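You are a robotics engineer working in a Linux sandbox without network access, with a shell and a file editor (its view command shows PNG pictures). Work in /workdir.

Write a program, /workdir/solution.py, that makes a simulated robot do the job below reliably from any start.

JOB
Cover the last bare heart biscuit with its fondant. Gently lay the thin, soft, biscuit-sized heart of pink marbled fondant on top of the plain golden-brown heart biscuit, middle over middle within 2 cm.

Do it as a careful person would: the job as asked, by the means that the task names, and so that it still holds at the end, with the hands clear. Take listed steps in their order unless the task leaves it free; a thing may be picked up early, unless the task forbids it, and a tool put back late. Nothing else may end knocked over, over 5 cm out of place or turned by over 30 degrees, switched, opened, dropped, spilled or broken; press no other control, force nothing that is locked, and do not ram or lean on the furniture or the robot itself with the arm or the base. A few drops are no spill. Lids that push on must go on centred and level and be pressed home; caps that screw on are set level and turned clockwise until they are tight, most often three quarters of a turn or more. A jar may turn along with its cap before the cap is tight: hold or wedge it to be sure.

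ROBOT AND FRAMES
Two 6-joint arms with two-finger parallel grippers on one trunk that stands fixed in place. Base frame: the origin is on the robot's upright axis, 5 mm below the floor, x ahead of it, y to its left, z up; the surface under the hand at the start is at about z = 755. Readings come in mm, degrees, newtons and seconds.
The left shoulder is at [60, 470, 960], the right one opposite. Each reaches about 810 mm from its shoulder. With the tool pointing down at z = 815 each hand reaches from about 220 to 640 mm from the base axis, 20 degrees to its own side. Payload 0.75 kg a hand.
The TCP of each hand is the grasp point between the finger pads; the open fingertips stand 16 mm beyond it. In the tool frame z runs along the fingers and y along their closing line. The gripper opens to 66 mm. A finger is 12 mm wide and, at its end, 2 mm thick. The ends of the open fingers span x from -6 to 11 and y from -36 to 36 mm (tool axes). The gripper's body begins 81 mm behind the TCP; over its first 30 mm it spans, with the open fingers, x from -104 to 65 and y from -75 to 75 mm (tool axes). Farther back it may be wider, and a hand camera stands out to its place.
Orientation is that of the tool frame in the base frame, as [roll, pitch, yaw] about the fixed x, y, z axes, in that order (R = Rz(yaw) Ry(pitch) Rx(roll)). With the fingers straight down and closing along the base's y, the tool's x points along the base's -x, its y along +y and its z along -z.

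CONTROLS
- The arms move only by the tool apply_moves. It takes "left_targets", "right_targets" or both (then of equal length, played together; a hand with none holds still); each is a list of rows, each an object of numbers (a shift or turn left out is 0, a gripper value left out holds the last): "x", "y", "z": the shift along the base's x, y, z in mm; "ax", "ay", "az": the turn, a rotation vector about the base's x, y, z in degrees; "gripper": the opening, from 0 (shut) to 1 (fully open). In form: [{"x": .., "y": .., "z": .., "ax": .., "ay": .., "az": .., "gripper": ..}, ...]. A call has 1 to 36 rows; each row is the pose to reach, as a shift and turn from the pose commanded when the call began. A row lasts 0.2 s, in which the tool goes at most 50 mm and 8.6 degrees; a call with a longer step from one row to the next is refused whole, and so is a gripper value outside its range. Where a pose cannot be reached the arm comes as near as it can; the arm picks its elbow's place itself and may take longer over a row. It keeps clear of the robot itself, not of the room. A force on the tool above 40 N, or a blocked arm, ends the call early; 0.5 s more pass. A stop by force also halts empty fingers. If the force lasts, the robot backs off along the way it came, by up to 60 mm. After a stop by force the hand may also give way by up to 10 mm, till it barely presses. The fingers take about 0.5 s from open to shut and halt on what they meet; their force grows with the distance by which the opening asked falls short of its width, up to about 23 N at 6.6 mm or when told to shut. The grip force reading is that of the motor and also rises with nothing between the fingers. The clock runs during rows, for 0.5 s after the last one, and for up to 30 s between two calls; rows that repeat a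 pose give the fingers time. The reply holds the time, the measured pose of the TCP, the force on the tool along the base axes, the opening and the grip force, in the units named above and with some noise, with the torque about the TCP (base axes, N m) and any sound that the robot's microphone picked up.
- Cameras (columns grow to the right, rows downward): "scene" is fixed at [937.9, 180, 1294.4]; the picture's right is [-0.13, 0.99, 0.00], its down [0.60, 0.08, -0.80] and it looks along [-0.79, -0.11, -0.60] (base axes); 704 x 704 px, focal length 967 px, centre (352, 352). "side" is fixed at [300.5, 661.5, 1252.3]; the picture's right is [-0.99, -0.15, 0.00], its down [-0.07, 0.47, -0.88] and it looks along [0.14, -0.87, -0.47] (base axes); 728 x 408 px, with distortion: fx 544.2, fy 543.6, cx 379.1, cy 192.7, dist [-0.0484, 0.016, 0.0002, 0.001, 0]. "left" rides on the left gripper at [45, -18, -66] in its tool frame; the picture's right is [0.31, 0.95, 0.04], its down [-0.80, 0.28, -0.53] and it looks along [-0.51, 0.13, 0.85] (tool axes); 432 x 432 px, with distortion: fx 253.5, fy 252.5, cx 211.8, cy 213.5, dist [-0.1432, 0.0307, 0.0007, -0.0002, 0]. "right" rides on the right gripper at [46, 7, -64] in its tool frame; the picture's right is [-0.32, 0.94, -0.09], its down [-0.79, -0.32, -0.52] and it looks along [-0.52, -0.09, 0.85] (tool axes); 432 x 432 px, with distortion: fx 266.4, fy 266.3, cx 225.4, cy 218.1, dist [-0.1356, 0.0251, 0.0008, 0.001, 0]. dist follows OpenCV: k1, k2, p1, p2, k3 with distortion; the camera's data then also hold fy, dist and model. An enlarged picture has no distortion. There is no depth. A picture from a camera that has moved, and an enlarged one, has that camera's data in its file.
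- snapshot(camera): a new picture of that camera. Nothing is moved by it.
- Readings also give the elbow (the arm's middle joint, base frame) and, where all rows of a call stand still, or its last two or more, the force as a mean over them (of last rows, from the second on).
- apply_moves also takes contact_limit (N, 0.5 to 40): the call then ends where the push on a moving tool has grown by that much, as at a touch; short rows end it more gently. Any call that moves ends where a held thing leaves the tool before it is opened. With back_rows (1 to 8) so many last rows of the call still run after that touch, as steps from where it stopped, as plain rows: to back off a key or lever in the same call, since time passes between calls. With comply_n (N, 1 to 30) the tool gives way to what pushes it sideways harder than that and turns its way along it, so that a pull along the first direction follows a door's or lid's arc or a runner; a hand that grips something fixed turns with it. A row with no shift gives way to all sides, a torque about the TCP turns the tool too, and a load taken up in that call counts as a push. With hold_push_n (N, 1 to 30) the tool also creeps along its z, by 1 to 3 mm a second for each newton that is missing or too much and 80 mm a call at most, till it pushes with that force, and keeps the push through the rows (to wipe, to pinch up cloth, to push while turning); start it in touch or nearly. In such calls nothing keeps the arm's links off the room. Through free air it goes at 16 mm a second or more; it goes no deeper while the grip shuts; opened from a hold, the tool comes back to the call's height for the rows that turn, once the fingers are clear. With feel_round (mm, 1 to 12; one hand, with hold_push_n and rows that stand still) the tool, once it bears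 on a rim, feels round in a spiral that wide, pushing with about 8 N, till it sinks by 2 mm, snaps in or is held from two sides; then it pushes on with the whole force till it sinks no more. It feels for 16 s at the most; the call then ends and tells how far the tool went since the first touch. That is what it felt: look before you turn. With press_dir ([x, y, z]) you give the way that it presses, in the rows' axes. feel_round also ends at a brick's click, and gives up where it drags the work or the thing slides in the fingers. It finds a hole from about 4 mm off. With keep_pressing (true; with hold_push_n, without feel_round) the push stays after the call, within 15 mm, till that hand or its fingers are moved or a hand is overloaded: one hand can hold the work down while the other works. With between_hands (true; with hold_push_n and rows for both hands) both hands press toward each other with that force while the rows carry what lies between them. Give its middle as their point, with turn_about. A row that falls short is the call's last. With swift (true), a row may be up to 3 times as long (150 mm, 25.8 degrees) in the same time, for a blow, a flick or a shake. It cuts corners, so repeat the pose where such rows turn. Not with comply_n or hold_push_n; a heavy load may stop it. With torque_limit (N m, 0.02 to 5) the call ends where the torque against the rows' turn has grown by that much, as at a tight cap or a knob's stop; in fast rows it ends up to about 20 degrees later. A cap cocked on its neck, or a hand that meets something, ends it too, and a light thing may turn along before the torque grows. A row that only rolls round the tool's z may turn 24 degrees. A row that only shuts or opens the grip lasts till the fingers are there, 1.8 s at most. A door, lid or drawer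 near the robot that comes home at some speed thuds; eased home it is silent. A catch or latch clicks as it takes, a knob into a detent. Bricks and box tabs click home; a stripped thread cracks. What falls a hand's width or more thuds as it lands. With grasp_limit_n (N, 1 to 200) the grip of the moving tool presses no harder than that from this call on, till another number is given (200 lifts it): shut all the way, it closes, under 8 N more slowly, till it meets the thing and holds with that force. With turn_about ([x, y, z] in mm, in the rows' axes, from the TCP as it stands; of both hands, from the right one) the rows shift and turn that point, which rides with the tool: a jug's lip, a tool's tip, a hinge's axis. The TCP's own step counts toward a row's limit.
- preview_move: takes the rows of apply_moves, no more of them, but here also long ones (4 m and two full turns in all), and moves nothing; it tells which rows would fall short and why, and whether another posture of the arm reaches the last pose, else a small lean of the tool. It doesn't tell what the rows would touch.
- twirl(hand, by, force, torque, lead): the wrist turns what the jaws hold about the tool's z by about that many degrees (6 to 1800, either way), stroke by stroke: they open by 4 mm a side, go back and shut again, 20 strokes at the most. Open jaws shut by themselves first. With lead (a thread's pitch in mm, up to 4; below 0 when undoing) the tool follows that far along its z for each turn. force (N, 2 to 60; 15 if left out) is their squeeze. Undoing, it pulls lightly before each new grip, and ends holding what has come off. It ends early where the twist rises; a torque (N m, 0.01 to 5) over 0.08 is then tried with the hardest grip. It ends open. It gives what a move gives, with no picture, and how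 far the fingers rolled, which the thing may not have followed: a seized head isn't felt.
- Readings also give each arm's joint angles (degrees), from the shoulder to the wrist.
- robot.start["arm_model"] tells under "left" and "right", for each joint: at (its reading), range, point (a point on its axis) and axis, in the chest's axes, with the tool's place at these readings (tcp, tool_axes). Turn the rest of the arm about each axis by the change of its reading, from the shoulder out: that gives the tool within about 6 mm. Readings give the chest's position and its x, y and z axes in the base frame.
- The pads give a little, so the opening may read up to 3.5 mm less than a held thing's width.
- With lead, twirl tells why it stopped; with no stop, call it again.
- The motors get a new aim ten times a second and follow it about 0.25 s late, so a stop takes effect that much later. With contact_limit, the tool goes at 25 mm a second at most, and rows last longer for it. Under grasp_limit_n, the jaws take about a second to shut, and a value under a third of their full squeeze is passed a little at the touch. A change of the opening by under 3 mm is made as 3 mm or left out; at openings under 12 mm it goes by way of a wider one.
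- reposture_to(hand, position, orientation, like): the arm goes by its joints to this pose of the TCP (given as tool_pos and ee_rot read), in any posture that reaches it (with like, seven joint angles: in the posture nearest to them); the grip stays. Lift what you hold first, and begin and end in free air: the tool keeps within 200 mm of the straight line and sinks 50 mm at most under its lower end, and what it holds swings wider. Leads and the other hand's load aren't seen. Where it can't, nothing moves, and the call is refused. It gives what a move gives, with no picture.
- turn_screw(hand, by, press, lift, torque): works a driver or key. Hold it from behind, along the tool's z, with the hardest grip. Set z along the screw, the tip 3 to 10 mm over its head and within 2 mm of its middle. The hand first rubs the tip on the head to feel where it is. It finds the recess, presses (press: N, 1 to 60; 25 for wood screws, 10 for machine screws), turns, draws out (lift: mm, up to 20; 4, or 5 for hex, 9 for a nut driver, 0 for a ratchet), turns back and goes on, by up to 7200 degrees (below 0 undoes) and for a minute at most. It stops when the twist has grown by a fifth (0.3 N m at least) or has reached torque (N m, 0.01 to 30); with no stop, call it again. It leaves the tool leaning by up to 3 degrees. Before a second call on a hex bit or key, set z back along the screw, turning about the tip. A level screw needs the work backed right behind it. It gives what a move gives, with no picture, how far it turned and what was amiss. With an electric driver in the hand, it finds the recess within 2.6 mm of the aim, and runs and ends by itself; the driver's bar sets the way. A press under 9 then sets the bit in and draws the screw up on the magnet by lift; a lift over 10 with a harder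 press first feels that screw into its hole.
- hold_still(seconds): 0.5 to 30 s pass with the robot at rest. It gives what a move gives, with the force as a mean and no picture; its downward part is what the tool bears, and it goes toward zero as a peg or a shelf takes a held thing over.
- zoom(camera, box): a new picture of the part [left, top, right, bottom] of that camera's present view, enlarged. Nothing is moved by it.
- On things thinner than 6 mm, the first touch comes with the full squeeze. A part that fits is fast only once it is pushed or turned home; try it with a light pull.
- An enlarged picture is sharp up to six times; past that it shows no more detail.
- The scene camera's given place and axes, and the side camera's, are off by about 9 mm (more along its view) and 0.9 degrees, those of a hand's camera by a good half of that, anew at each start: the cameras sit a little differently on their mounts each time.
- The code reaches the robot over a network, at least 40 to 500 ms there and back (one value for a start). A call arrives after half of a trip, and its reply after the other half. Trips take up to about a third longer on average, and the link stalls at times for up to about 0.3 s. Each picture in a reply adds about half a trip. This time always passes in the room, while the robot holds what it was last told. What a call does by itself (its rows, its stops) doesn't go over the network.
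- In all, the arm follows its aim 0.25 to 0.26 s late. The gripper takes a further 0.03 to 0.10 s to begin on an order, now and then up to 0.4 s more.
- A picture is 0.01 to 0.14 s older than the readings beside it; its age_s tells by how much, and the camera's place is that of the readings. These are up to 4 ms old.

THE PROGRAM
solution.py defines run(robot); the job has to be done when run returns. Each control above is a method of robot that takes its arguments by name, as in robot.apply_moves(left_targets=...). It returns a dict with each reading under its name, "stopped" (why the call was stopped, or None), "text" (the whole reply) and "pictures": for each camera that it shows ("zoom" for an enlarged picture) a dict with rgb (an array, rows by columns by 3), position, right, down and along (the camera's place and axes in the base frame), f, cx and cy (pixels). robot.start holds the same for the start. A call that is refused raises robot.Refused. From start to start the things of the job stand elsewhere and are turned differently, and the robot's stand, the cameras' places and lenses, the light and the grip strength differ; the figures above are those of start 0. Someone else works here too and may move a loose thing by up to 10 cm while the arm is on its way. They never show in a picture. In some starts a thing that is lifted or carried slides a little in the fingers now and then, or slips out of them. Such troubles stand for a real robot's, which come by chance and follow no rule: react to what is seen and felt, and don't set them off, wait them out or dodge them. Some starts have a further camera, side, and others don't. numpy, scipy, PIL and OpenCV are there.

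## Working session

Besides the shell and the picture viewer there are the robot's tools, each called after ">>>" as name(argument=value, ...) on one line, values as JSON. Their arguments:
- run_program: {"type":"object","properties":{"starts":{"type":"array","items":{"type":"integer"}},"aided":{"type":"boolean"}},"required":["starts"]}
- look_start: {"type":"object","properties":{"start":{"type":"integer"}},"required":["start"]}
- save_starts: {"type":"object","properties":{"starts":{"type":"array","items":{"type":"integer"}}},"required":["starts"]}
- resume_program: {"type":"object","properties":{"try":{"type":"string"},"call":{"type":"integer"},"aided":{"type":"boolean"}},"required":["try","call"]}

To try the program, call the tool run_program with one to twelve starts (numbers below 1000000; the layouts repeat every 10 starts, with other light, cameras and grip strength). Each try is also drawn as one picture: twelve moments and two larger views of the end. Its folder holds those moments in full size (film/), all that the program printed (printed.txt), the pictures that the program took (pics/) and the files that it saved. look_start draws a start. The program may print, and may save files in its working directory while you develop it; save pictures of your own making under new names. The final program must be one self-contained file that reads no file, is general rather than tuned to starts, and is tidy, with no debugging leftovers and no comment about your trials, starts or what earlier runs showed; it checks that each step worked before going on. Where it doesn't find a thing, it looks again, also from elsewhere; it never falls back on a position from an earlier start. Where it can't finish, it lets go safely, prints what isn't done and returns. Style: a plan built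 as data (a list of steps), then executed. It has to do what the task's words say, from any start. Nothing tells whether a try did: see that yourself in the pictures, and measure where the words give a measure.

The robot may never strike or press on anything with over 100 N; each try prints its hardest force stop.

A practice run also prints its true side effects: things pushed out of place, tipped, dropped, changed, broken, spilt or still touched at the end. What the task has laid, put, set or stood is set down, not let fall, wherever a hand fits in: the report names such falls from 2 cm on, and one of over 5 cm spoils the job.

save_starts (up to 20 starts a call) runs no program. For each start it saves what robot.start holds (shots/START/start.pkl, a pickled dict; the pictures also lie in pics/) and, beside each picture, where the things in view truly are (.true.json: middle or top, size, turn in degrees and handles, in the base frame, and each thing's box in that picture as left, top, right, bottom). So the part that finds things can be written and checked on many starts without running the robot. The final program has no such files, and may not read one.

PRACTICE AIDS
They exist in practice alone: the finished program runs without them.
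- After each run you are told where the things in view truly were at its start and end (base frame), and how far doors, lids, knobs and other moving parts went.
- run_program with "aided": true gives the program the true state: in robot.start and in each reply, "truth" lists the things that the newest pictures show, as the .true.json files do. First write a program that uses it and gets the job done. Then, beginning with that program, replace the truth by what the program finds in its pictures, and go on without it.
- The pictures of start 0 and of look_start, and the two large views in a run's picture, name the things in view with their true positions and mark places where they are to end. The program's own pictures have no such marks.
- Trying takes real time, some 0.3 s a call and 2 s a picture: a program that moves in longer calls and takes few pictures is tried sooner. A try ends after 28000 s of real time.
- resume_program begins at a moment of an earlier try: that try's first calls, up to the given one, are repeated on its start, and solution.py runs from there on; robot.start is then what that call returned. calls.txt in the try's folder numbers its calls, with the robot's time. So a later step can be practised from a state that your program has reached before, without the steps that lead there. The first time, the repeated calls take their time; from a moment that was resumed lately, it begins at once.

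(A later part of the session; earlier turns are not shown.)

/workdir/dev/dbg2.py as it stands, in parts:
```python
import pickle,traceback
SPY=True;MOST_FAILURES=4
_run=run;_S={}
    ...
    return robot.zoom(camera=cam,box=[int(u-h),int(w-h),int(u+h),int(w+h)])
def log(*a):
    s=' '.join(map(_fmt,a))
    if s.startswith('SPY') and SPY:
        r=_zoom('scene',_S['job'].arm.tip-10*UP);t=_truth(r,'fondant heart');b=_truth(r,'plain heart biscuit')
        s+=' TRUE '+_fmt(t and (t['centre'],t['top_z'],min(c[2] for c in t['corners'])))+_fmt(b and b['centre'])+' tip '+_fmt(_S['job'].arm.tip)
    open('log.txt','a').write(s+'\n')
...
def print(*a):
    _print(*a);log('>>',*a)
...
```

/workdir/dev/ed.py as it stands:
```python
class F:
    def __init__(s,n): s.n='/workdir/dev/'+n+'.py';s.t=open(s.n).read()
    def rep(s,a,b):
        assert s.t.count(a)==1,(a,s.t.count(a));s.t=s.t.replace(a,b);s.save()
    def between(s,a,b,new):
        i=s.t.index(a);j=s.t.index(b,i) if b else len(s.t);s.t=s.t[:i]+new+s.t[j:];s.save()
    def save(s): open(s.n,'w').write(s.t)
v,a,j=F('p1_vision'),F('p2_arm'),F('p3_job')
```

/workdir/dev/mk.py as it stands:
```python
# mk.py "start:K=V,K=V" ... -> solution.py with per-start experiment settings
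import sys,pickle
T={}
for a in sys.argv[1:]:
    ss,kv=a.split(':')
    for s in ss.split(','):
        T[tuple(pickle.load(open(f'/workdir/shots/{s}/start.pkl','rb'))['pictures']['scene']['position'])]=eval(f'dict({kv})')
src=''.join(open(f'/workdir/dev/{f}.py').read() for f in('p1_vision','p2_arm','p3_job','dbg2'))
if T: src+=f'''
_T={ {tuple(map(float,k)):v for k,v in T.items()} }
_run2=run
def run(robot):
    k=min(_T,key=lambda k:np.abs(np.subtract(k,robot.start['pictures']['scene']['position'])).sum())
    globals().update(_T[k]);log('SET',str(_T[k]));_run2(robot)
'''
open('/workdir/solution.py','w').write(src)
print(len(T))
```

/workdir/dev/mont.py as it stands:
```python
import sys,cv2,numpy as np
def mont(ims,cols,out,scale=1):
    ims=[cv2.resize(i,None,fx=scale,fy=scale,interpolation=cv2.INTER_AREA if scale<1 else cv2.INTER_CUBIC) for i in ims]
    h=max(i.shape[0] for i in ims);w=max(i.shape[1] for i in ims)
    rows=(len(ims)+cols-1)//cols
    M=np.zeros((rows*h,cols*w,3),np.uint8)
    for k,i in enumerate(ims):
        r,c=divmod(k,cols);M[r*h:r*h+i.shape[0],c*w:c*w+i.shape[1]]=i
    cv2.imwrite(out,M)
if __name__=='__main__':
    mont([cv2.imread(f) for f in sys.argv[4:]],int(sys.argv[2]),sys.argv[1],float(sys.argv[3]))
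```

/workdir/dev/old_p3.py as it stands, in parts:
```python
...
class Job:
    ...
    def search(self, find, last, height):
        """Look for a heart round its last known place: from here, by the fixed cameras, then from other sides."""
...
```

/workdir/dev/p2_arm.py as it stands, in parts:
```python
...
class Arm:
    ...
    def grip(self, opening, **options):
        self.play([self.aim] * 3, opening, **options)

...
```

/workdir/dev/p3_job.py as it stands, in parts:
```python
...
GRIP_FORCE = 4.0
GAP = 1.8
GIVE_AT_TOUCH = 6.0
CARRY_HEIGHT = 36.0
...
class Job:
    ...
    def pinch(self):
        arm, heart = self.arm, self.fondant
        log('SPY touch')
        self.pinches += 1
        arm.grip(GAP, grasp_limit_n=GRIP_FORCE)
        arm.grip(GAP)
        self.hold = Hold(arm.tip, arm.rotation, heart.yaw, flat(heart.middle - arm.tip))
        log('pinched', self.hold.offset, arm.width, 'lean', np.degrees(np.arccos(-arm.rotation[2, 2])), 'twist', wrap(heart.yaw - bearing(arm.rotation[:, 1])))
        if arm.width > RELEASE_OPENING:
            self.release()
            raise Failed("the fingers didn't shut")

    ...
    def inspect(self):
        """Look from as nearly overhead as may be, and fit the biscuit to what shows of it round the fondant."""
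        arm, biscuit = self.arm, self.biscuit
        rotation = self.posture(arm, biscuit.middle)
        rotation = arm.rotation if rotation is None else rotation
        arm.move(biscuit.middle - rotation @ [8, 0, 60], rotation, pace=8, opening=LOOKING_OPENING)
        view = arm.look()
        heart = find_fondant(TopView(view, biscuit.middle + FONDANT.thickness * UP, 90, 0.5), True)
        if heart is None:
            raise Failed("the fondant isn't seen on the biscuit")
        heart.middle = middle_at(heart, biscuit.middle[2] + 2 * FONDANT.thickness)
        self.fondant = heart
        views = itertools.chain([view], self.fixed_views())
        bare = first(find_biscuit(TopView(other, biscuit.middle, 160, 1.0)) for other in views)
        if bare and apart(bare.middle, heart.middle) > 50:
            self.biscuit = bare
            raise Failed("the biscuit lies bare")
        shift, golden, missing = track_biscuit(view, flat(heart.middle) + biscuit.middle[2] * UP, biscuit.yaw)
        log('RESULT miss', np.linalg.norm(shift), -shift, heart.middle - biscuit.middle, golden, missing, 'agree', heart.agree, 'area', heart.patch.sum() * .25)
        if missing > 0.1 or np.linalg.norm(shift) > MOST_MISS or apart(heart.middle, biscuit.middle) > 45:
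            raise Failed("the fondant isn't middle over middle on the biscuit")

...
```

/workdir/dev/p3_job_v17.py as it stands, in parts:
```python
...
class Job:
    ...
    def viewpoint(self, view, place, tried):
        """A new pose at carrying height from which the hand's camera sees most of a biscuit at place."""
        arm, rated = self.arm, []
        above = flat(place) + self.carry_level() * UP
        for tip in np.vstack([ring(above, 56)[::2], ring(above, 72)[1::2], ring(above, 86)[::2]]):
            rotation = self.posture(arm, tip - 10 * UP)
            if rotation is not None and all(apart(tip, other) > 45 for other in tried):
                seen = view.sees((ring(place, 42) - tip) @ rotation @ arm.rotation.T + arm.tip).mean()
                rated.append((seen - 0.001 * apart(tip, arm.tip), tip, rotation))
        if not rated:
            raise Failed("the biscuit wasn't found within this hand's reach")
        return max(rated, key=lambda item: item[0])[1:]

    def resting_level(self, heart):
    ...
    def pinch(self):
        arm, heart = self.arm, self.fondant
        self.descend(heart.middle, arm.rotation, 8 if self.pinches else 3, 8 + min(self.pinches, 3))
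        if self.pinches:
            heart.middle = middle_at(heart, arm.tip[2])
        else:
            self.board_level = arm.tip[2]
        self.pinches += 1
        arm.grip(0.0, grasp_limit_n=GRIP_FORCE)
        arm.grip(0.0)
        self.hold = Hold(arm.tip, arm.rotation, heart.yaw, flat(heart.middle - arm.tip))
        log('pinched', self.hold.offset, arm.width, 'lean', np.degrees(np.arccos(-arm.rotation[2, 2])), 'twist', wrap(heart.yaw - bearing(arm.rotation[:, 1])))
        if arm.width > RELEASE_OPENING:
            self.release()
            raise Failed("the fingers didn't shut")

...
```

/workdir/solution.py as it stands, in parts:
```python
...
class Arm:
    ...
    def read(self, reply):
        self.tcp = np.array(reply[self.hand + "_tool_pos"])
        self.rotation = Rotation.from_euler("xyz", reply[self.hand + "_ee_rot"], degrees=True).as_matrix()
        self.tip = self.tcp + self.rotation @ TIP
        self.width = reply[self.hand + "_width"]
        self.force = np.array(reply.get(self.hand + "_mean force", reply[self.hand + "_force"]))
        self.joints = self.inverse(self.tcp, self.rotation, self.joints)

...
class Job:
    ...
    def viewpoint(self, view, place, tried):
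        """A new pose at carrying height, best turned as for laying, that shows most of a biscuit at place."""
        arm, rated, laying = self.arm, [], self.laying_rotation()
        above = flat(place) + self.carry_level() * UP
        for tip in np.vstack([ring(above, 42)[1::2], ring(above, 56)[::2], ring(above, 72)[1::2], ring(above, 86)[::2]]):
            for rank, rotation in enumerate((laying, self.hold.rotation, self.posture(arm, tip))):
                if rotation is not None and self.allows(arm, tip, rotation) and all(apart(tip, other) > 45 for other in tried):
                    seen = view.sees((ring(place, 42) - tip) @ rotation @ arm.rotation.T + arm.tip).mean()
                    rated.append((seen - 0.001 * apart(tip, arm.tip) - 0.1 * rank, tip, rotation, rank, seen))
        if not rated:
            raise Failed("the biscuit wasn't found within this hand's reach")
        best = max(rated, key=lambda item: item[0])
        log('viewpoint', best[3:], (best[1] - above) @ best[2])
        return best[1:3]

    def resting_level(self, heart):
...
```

```bash
cd /workdir && cat dev/p1_vision.py
```

```text
"""Lay the fondant heart on the bare heart biscuit, outline over outline."""
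import contextlib
import itertools
from dataclasses import dataclass

import cv2
import numpy as np
from scipy import ndimage
from scipy.optimize import least_squares, minimize
from scipy.spatial import ConvexHull
from scipy.spatial.transform import Rotation

UP = np.array([0.0, 0.0, 1.0])
TABLE_Z = 752.0
TIP = np.array([7.0, 0.0, 16.0])


def turn(axis, degrees):
    return Rotation.from_rotvec(np.multiply(axis, degrees), degrees=True).as_matrix()


def rotvec(matrix):
    return Rotation.from_matrix(matrix).as_rotvec(degrees=True)


def wrap(degrees):
    return (degrees + 180.0) % 360.0 - 180.0


def bearing(vector):
    return np.degrees(np.arctan2(vector[..., 1], vector[..., 0]))


def disc(radius):
    size = 2 * max(1, int(round(radius))) + 1
    return cv2.getStructuringElement(cv2.MORPH_ELLIPSE, (size, size))


def grown(mask, radius):
    return cv2.dilate(mask.astype(np.uint8), disc(radius)) > 0


def opened(mask, radius):
    return cv2.morphologyEx(mask.astype(np.uint8), cv2.MORPH_OPEN, disc(radius)) > 0


@dataclass(frozen=True)
class Shape:
    """A flat heart: its radii about its middle, every 10 degrees from its point."""
    name: str
    radii: tuple
    thickness: float
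    rough_top: float

    def outside(self, x, y):
        """Signed distance of points from the outline."""
        radii = np.array(self.radii + self.radii[:1])
        place = np.degrees(np.arctan2(y, x)) % 360.0 / 10.0
        radius = np.interp(place, np.arange(37), radii)
        slope = np.interp(place, np.arange(36) + 0.5, np.abs(np.diff(radii))) / np.radians(10.0)
        return (np.hypot(x, y) - radius) * radius / np.hypot(radius, slope)


FONDANT = Shape("fondant", (
    35.2, 31.9, 27.2, 25.6, 24.7, 24.3, 24.7, 25.6, 27.3, 29.6, 31.9, 33.3, 33.4, 32.4, 30.0, 26.6, 22.4, 18.1,
    15.6, 19.8, 24.2, 27.5, 30.5, 32.9, 34.0, 33.8, 32.2, 29.8, 27.5, 25.7, 24.5, 23.8, 23.8, 24.8, 27.1, 30.3,
), 2.5, TABLE_Z + 9.0)
BISCUIT = Shape("biscuit", (
    34.9, 31.4, 29.0, 27.5, 27.0, 26.9, 27.3, 28.3, 29.6, 31.4, 32.8, 34.0, 34.2, 33.5, 32.0, 29.8, 26.9, 22.2,
    18.2, 21.4, 25.9, 29.6, 32.5, 34.6, 35.3, 34.9, 33.8, 31.8, 29.5, 27.7, 26.5, 26.1, 26.5, 27.5, 29.2, 31.6,
), 4.0, TABLE_Z + 23.0)


@dataclass
class Heart:
    """A heart as seen: middle of its top, bearing of its point, its normal, and how well it fits."""
    middle: np.ndarray
    yaw: float
    normal: np.ndarray
    seen: float
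    agree: float
    top: "TopView"
    patch: np.ndarray


class View:
    """A picture with its camera. slack is how far off it may see height (mm) and level (degrees)."""

    def __init__(self, picture, slack=(6.0, 0.7, 0.7)):
        self.slack = slack
        self.rgb = picture["rgb"]
        self.position = np.array(picture["position"], float)
        self.axes = np.array([picture[key] for key in ("right", "down", "along")], float)
        self.focal = np.array([picture["f"], picture.get("fy", picture["f"])])
        self.centre = np.array([picture["cx"], picture["cy"]])
        self.dist = np.zeros(5) if picture.get("dist") is None else np.array(picture["dist"])
        self.screens = []
        self.neutral = 0.0

    def slopes(self, points):
        local = (np.asarray(points) - self.position) @ self.axes.T
        return local[..., :2] / np.maximum(local[..., 2:], 1.0)

    def project(self, points):
        x, y = np.moveaxis(np.clip(self.slopes(points), -1.6, 1.6), -1, 0)
        k1, k2, p1, p2, k3 = self.dist
        r2 = x * x + y * y
        gain = 1 + r2 * (k1 + r2 * (k2 + r2 * k3))
        bent = [x * gain + 2 * p1 * x * y + p2 * (r2 + 2 * x * x),
                y * gain + 2 * p2 * x * y + p1 * (r2 + 2 * y * y)]
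        return np.stack(bent, -1) * self.focal + self.centre

    def at_level(self, point, level):
        """Where the line of sight through point comes to this height."""
        ray = point - self.position
        return self.position + ray * (level - self.position[2]) / ray[2]

    def sees(self, points):
        """Which points are in the picture and not behind one of its screens."""
        pixels, slopes = self.project(points), self.slopes(points)
        seen = ((pixels >= 1) & (pixels <= np.array(self.rgb.shape[1::-1]) - 2)).all(-1)
        seen &= np.linalg.norm(slopes, axis=-1) < 1.35
        for corners in self.screens:
            sides = ConvexHull(self.slopes(corners)).equations
            seen &= (slopes @ sides[:, :2].T + sides[:, 2]).max(-1) > 0.015
        return seen


class TopView:
    """A picture redrawn on a level plane, as warmth (log red over blue) and log brightness."""

    def __init__(self, view, middle, half, cell):
        self.view, self.cell = view, cell
        steps = np.arange(-half, half, cell)
        self.points = np.stack(np.meshgrid(steps, steps, 0.0), -1)[:, :, 0] + middle
        pixels = view.project(self.points).astype(np.float32)
        self.visible = view.sees(self.points)
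        smooth = cv2.GaussianBlur(view.rgb.astype(np.float32), (0, 0), 0.8)
        logs = np.log(cv2.remap(smooth, pixels, None, cv2.INTER_LINEAR) + 6.0)
        self.warmth = logs[..., 0] - logs[..., 2] - view.neutral
        self.light = logs.mean(-1)
        self.blue = opened(self.visible & (self.warmth < -0.27), 0.8 / cell)
        self.golden = opened(self.visible & (self.warmth > 0.38), 1.0 / cell)

    def backdrop(self):
        """What is surely neither heart: the blue board and the rack's mesh."""
        wires = ndimage.black_tophat(self.light, size=int(3.0 / self.cell) + 1) > 0.15
        mesh = ~opened(~(wires & self.visible), 6.0 / self.cell)
        return self.blue | opened(mesh & self.visible & ~self.golden, 4.0 / self.cell)

    def on_board(self):
        """What lies within the blue board's outline."""
        board = np.zeros(self.blue.shape, np.uint8)
        labels, _ = ndimage.label(self.blue)
        broad = np.unique(labels[opened(self.blue, 7 / self.cell)])
        if len(broad):
            cells = cv2.findNonZero(np.isin(labels, broad).astype(np.uint8))
            cv2.fillConvexPoly(board, cv2.convexHull(cells), 1)
        return board > 0

    def pale_patches(self):
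        """Compact patches of about a biscuit's size that stand out light from what is round them, best first."""
        plain = self.visible & ~self.blue & ~self.golden
        if not plain.any():
            return []
        levels = np.arange(np.median(self.light[plain]), self.light[plain].max(), 0.08)
        rated = []
        for mask in [plain & self.on_board()] + [plain & (self.light > level) for level in levels]:
            labels, _ = ndimage.label(opened(mask, 2.0 / self.cell))
            areas = np.bincount(labels.ravel()) * self.cell ** 2
            areas[np.r_[0, labels[0], labels[-1], labels[:, 0], labels[:, -1]]] = 0
            for index in np.flatnonzero((areas > 800) & (areas < 4200)):
                patch = ndimage.binary_fill_holes(mask & grown(labels == index, 2.0 / self.cell))
                spread = np.linalg.eigvalsh(np.cov(self.points[patch][:, :2].T)) ** 0.5
                ring = grown(patch, 3.0 / self.cell) & ~grown(patch, 2.0 / self.cell)
                inside = ndimage.maximum_filter(self.light * patch, size=int(10.0 / self.cell))
                apart = self.visible & (~plain | (self.light < inside - 0.3))
                rating = apart[ring].mean() + 0.5 * (~self.visible)[ring].mean()
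                if spread[0] > 7.0 and spread[1] < 24.0 and rating > 0.7:
                    rated.append((rating + 0.4 * min(areas[index] / 2400.0, 1.0), patch))
        patches = []
        for _, patch in sorted(rated, key=lambda item: -item[0]):
            if not any((patch & better).any() for better in patches):
                patches.append(patch)
        return patches

    def golden_patches(self):
        """The biscuits, those that touch parted from each other."""
        mask = ndimage.binary_fill_holes(self.golden)
        cores, count = ndimage.label(ndimage.distance_transform_edt(mask) * self.cell > 11.0)
        away, nearest = ndimage.distance_transform_edt(cores == 0, return_indices=True)
        owner = cores[tuple(nearest)] * (mask & (away * self.cell < 24.0))
        return [owner == index for index in range(1, count + 1)]

    def rim(self, patch):
        """Points on the patch's edge, leaving out where it goes out of sight."""
        edge = patch & ~ndimage.binary_erosion(patch, border_value=1) & ~grown(~self.visible, 2.0 / self.cell)
        return self.points[edge][::max(1, edge.sum() // 150)]


def neutral_of(view):
    """The warmth that the grey of table and rack has in this camera."""
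    top = TopView(view, [480, 50, TABLE_Z], 250, 3)
    lit = top.visible & (top.light > np.median(top.light[top.visible]) - 0.8)
    return np.median(top.warmth[lit & (top.warmth > -0.2) & (top.warmth < 0.48)])


def fit_heart(shape, top, patch, rim):
    """The pose of a heart whose silhouette has these rim points."""
    eye, slack, middle = top.view.position, top.view.slack, top.points[patch].mean(0)
    rays = rim - eye

    def faces(pose):
        frame = turn([pose[4], pose[5], 0.0], 1.0) @ turn(UP, pose[3])
        origin, local = (eye - pose[:3]) @ frame, rays @ frame
        return [(origin + local * ((z - origin[2]) / local[:, 2:])).T[:2] for z in (0.0, -shape.thickness)]

    def misses(pose):
        return np.minimum(*(shape.outside(*face) for face in faces(pose)))

    def residuals(pose, scale):
        miss = misses(pose)
        prior = np.array([pose[2] - middle[2], pose[4], pose[5]]) / slack
        return np.r_[miss / np.sqrt(1 + (miss / scale) ** 2) / np.sqrt(len(miss)), 0.1 * prior]

    starts = sorted((np.r_[middle, yaw, 0.0, 0.0] for yaw in range(0, 360, 20)),
                    key=lambda pose: np.std(misses(pose)))
    rough = min((least_squares(residuals, pose, args=(4.0,), max_nfev=15) for pose in starts[:6]),
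                key=lambda fit: fit.cost)
    pose = least_squares(residuals, rough.x, args=(1.0,), max_nfev=30).x
    close = np.abs(misses(pose)) < 1.2
    sectors = np.unique(bearing(faces(pose)[0].T[close]) // 10)
    return Heart(pose[:3], wrap(pose[3]), turn([pose[4], pose[5], 0.0], 1.0) @ UP,
                 len(sectors) / 36.0, close.mean(), top, patch)


def fit_patches(top, shape, patches):
    """The hearts that fit these patches, the best fit first."""
    outlines = [(patch, top.rim(patch)) for patch in patches if patch.sum() * top.cell ** 2 < 6000]
    hearts = [fit_heart(shape, top, patch, rim) for patch, rim in outlines if len(rim) > 40]
    return sorted(hearts, key=lambda heart: -heart.seen * heart.agree)


def find_biscuit(top):
    """The bare heart biscuit, or None."""
    hearts = fit_patches(top, BISCUIT, top.golden_patches())
    return next((heart for heart in hearts if heart.seen > 0.55 and heart.agree > 0.72), None)


def find_fondant(top, handled):
    """The fondant, or None. Once it has been handled, it need not have its shape."""
    hearts = fit_patches(top, FONDANT, top.pale_patches())
    return next((heart for heart in hearts if handled or (heart.seen > 0.55 and heart.agree > 0.65)), None)


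def finger_corners(side, width, back):
    """The corners of a finger's section (tool frame), so far back from its end."""
    front, rear, thick = 8.3 + 0.215 * back, -1.5 - 0.143 * back, 2.2 + 0.405 * back
    inner, outer, z = side * width / 2, side * (width / 2 + thick), TIP[2] - back
    return np.array([[front, outer, z], [front, inner, z], [rear, inner, z], [rear, outer, z]])


def finger_contrast(view, tcp, rotation, width):
    """A function that rates shifts of a hand's camera (tool frame) by how well the fingers' edges then fit."""
    points, ways = [], []
    for side in (-1, 1):
        end, root = finger_corners(side, width, 0.0), finger_corners(side, width, 20.0)
        for start, stop, count in ((root[0], end[0], 14), (end[1], end[2], 8), (end[2], root[2], 14)):
            points += [start + (stop - start) * (i + 0.5) / count for i in range(count)]
            ways += [side * (stop - start)] * count
    points, ways = np.array(points) @ rotation.T + tcp, np.array(ways) @ rotation.T
    along = view.project(points + 0.01 * ways) - view.project(points)
    outward = along[:, ::-1] * [-1, 1] / np.linalg.norm(along, axis=1, keepdims=True)
    light = np.log(cv2.GaussianBlur(view.rgb.mean(2), (0, 0), 1.2) + 10.0)

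    def contrast(shifts, gap):
        pixels = view.project(points - (shifts @ rotation.T)[:, None])
        beside, within = (ndimage.map_coordinates(light.T, np.moveaxis(pixels + way * outward, -1, 0),
                                                  order=1, mode="nearest") for way in (gap, -gap))
        return np.tanh(2.0 * (beside - within)).mean(1)

    return contrast


class Mount:
    """How far a hand's camera sits from its given place (tool frame), from where it sees the open fingers."""

    def __init__(self):
        self.contrasts, self.scores, self.shift = [], 0.0, np.zeros(3)

    def refine(self, view, tcp, rotation, width):
        shifts = np.mgrid[-13:14, -13:14, -26:27:2].reshape(3, -1).T @ view.axes @ rotation
        self.contrasts.append(finger_contrast(view, tcp, rotation, width))
        self.scores = self.scores + self.contrasts[-1](shifts, 3.0)
        rough = shifts[self.scores.argmax()]
        options = {"initial_simplex": rough + np.eye(4, 3), "xatol": 0.05, "fatol": 1e-3}
        self.shift = minimize(lambda shift: -sum(contrast(shift[None], 2.0)[0] for contrast in self.contrasts),
                              rough, method="Nelder-Mead", options=options).x


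def find_stand(view):
    """Where the phone stand's pole rises from its dark foot, or None."""
    cell = 4.0
    top = TopView(view, [560, 0, TABLE_Z + 10], 440, cell)
    if top.visible.mean() < 0.1:
        return None
    solid = ndimage.grey_closing(top.light, size=3)
    dark = top.visible & (solid < np.median(solid[top.visible]) - 0.45)

    def count(mask, radius):
        return cv2.filter2D(mask.astype(np.float32), -1, disc(radius / cell), borderType=cv2.BORDER_CONSTANT)

    foot = count(dark, 60) / (count(top.visible, 60) + 100)
    around = (count(dark, 115) - count(dark, 85) + 50) / (count(top.visible, 115) - count(top.visible, 85) + 100)
    score = (foot - around) * (top.points[..., 0] > 280)
    best = np.unravel_index(score.argmax(), score.shape)
    return top.points[best] if score[best] > 0.55 else None


def track_biscuit(view, middle, yaw):
    """The shift that best fits a partly hidden biscuit, and the shares of it that show golden and missing."""
    top = TopView(view, middle, 75, 0.75)
    x, y, _ = np.moveaxis((top.points - middle) @ turn(UP, yaw), -1, 0)
    outline = (BISCUIT.outside(x, y) < 0).astype(np.float32)
    outline /= outline.sum()
    golden, missing = (cv2.filter2D(mask.astype(np.float32), -1, outline) for mask in (top.golden, top.backdrop()))
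    score = np.where(np.hypot(x, y) < 30, golden - missing - 0.003 * np.hypot(x, y), -np.inf)
    best = np.unravel_index(score.argmax(), score.shape)
    return top.points[best] - middle, golden[best], missing[best]


def changed_area(before, after, place):
    """How much (square mm) of what lies round place has changed colour between two views."""
    one, other = (TopView(view, place, 50, 0.5) for view in (before, after))
    differs = (np.abs(one.warmth - other.warmth) > 0.2) & one.visible & other.visible
    return opened(differs, 2).sum() * one.cell ** 2
```

```bash
cd /workdir/dev && for f in p1_vision p2_arm p3_job; do cp $f.py ${f}_v23.py; done && python3 - <<'E'
from ed import *
j.rep("GAP = 1.8\n","")
j.rep("arm.grip(GAP, grasp_limit_n=GRIP_FORCE)\n        arm.grip(GAP)","arm.grip(0.0, grasp_limit_n=GRIP_FORCE)\n        arm.grip(0.0)")
v.rep("outline over outline","middle over middle")
E
cd /workdir; ls runs | tail -20; cat dev/l.py dev/v.py; cat dev/r1.py; grep -v '^   t' runs/022_*24*/log.txt | cut -c1-200 | tail -60
```

```text
020_start17
020_start19
020_start7
021_start1
021_start11
021_start12
021_start17
021_start4
021_start6
022_start22
022_start24
022_start25
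022_start26
022_start29
022_start6
023_start22
023_start24
023_start26
023_start29
023_start6
import sys,glob,re
# compact log: l.py runglob [keep-regex]
for d in sorted(glob.glob('/workdir/runs/'+sys.argv[1])):
    print('==',d.split('/')[-1]);L=open(d+'/log.txt').read().splitlines();t=[]
    for l in L+['']:
        if l.startswith('   t'): t.append(l.split());continue
        if t:
            o='touch '+' '.join('%s/%s'%(x[1],x[5]) for x in t[-7:])+' n=%d trail %s'%(len(t),t[-1][3]);t=[]
            if len(sys.argv)<3 or re.search(sys.argv[2],o):print(o)
        if l and (len(sys.argv)<3 or re.search(sys.argv[2],l)):print(l[:150].replace('.0 ',' '))
import sys;sys.path.insert(0,'/workdir/dev')
from mont import *
import glob,os
# v.py runglob picglob size cols [slice]
ds=sorted(glob.glob('/workdir/runs/'+sys.argv[1]));size=int(sys.argv[3]);cols=int(sys.argv[4])
ims=[]
for d in ds:
  fs=sorted(f for g in sys.argv[2].split(',') for f in glob.glob(d+'/'+(g if '/' in g else 'pics/*'+g+'*')+'.png') if '/000_' not in f)
  if len(sys.argv)>5: fs=eval('fs['+sys.argv[5]+']') if ':' in sys.argv[5] else [fs[int(i)] for i in sys.argv[5].split(',') if -len(fs)<=int(i)<len(fs)]
  for f in fs:
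    i=cv2.imread(f);k=size/max(i.shape);i=cv2.resize(i,None,fx=k,fy=k,interpolation=cv2.INTER_AREA)
    i=(255*(i/255.)**float(os.environ.get('GA',0.8))).astype(np.uint8)
    cv2.putText(i,os.path.basename(d).replace('start','')+' '+os.path.basename(f)[:-4],(4,14),0,.45,(0,255,255),1);ims.append(i)
mont(ims,cols,'/workdir/dev/m.png');print(len(ims))
def script(go):
    for i in range(7):
        go([{'z':1.0*(j+1),'x':-.15*(j+1),'y':-.15*(j+1),'gripper':(16,16,16,6,6,6,16,16)[j]/66} for j in range(8)],'up')
attouch [-2.2 3.7 -1.0] ([-3.4 4.9 1.0] 0.69 0.87)
attouch [-1.0 -2.9 1.2] ([-2.6 -2.0 1.3] 0.72 0.88)
SPY touch TRUE ((580.0 10.0 757.0) 758.0 756.0)(500.0 38.0 769.0) tip [582.7 12.8 759.6]
pinched [-3.7 -1.1 0.0] 0.00 lean 35.3 twist 136.1
SPY lifted TRUE ((581.0 8.0 806.0) 814.0 800.0)(500.0 38.0 769.0) tip [583.7 12.3 810.6]
holds 0.00
holds 0.00
askew -10 tilt 24 lean 28.5 roll -105.4
viewpoint (0 0.67) [19.1 75.3 -36.8]
holds 0.08
B ([494.1 39.5 768.9] -62.3 0.61 0.72 [-12.4 -1.4 -5.2]) [1.9 -0.3 5.5]
askew -10 tilt 20 lean 30.1 roll 5.6
SPY rolled [1.8 -3.3 2.2] TRUE ((495.0 43.0 809.0) 817.0 800.0)(500.0 38.0 769.0) tip [487.6 45.7 809.7]
holds 0.11
track [3.0 -0.8 0.0] 0.60 0.00
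SPY down [0.4 -2.1 -0.7] TRUE ((503.0 37.0 776.0) 781.0 774.0)(500.0 38.0 769.0) tip [495.6 39.9 773.3]
cling 357.0 [0.1 4.4 10.0]
cling 320.0 [0.0 4.5 10.1]
cling 251.2 [1.1 3.6 15.7]
cling 339.8 [1.4 3.7 15.9]
cling 204.2 [1.0 4.6 11.6]
cling 294.2 [0.4 4.5 11.3]
cling 150.0 [1.2 3.9 15.6]
cling 210.5 [1.7 3.9 14.0]
cling 319.5 [1.9 -1.6 33.2]
cling 426.0 [1.4 -1.4 33.0]
cling 348.0 [1.6 -1.2 32.7]
cling 114.0 [2.1 -1.1 33.0]
RESULT miss 21.2 [-18.0 11.2 -0.0] [-13.8 10.5 5.0] 0.48 0.00 agree 0.36 area 2167.2
>> Couldn't check that it lies middle over middle: the fondant isn't middle over middle on the biscuit
left (6 10)
right (26 26)
left (6 10)
F [482.3 48.0 776.0] -67.7 0.53 0.35 2162.2
F [482.9 48.7 775.9] -62.4 0.50 0.39 2108.0
F [482.5 48.7 775.9] -64.0 0.58 0.34 2155.8
SPY touch TRUE ((481.0 55.0 772.0) 778.0 769.0)(500.0 38.0 769.0) tip [487.3 46.1 774.4]
pinched [-3.8 3.8 0.0] 0.00 lean 12.3 twist -108.8
SPY lifted TRUE ((481.0 53.0 800.0) 812.0 789.0)(501.0 38.0 769.0) tip [486.1 45.4 810.1]
holds 0.00
holds 0.00
askew 0 tilt 0 lean 12.3 roll -1.80
viewpoint (0 0.71) [-1.1 42.0 0.0]
holds 0.00
B None [0.6 -1.1 1.2]
askew 0 tilt 0 lean 12.3 roll -0.04
viewpoint (0 0.71) [23.9 -82.5 -4.8]
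holds 0.00
B ([506.3 36.4 767.0] -61.4 0.89 0.87 [9.2 -2.3 -7.1]) [-0.2 1.5 -1.8]
askew 0 tilt 0 lean 12.3 roll -0.81
SPY rolled [-1.5 0.1 0.8] TRUE ((509.0 34.0 797.0) 809.0 784.0)(501.0 38.0 769.0) tip [514.3 28.1 807.3]
holds 0.00
track [-4.5 3.0 0.0] 0.47 0.04
SPY down [-0.6 1.5 4.8] TRUE ((497.0 45.0 775.0) 780.0 772.0)(501.0 38.0 769.0) tip [505.1 37.3 777.9]
cling 0.00 [2.1 -1.4 10.6]
cling 0.00 [0.0 -0.3 15.2]
cling 45.2 [1.2 -2.3 27.3]
cling 2.8 [1.2 -0.9 27.2]
RESULT miss 8.4 [-1.5 8.2 -0.0] [-0.1 5.9 5.0] 0.15 0.01 agree 0.61 area 2788.5
>> Done: the fondant lies on the biscuit.
```

```bash
cd /workdir && sed -i 's/SPY=True;MOST_FAILURES=4/SPY=True/' dev/dbg2.py && python3 dev/mk.py && cat > dev/fin.py <<'E'
import re
src=''.join(open(f'/workdir/dev/{f}.py').read() for f in('p1_vision','p2_arm','p3_job'))
src=src.replace('def log(*a):\n    pass\n\n\n','')
src=''.join(l for l in src.splitlines(True) if not re.match(r'\s*log\(',l))
assert not re.search(r'(?<![\w.])log\(',src)
compile(src,'solution.py','exec')
open('/workdir/solution.py','w').write(src)
print(len(src.splitlines()),max(map(len,src.splitlines())))
E
cd dev && python3 - <<'E'
from ed import *
j.rep("tip, rotation, rank, seen))","tip, rotation))")
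j.rep("""        best = max(rated, key=lambda item: item[0])
        log('viewpoint', best[3:], (best[1] - above) @ best[2])
        return best[1:3]
""","""        return max(rated, key=lambda item: item[0])[1:]
""")
E
cd .. && python3 dev/fin.py && python3 dev/mk.py
```

```text
0
1016 127
0
```

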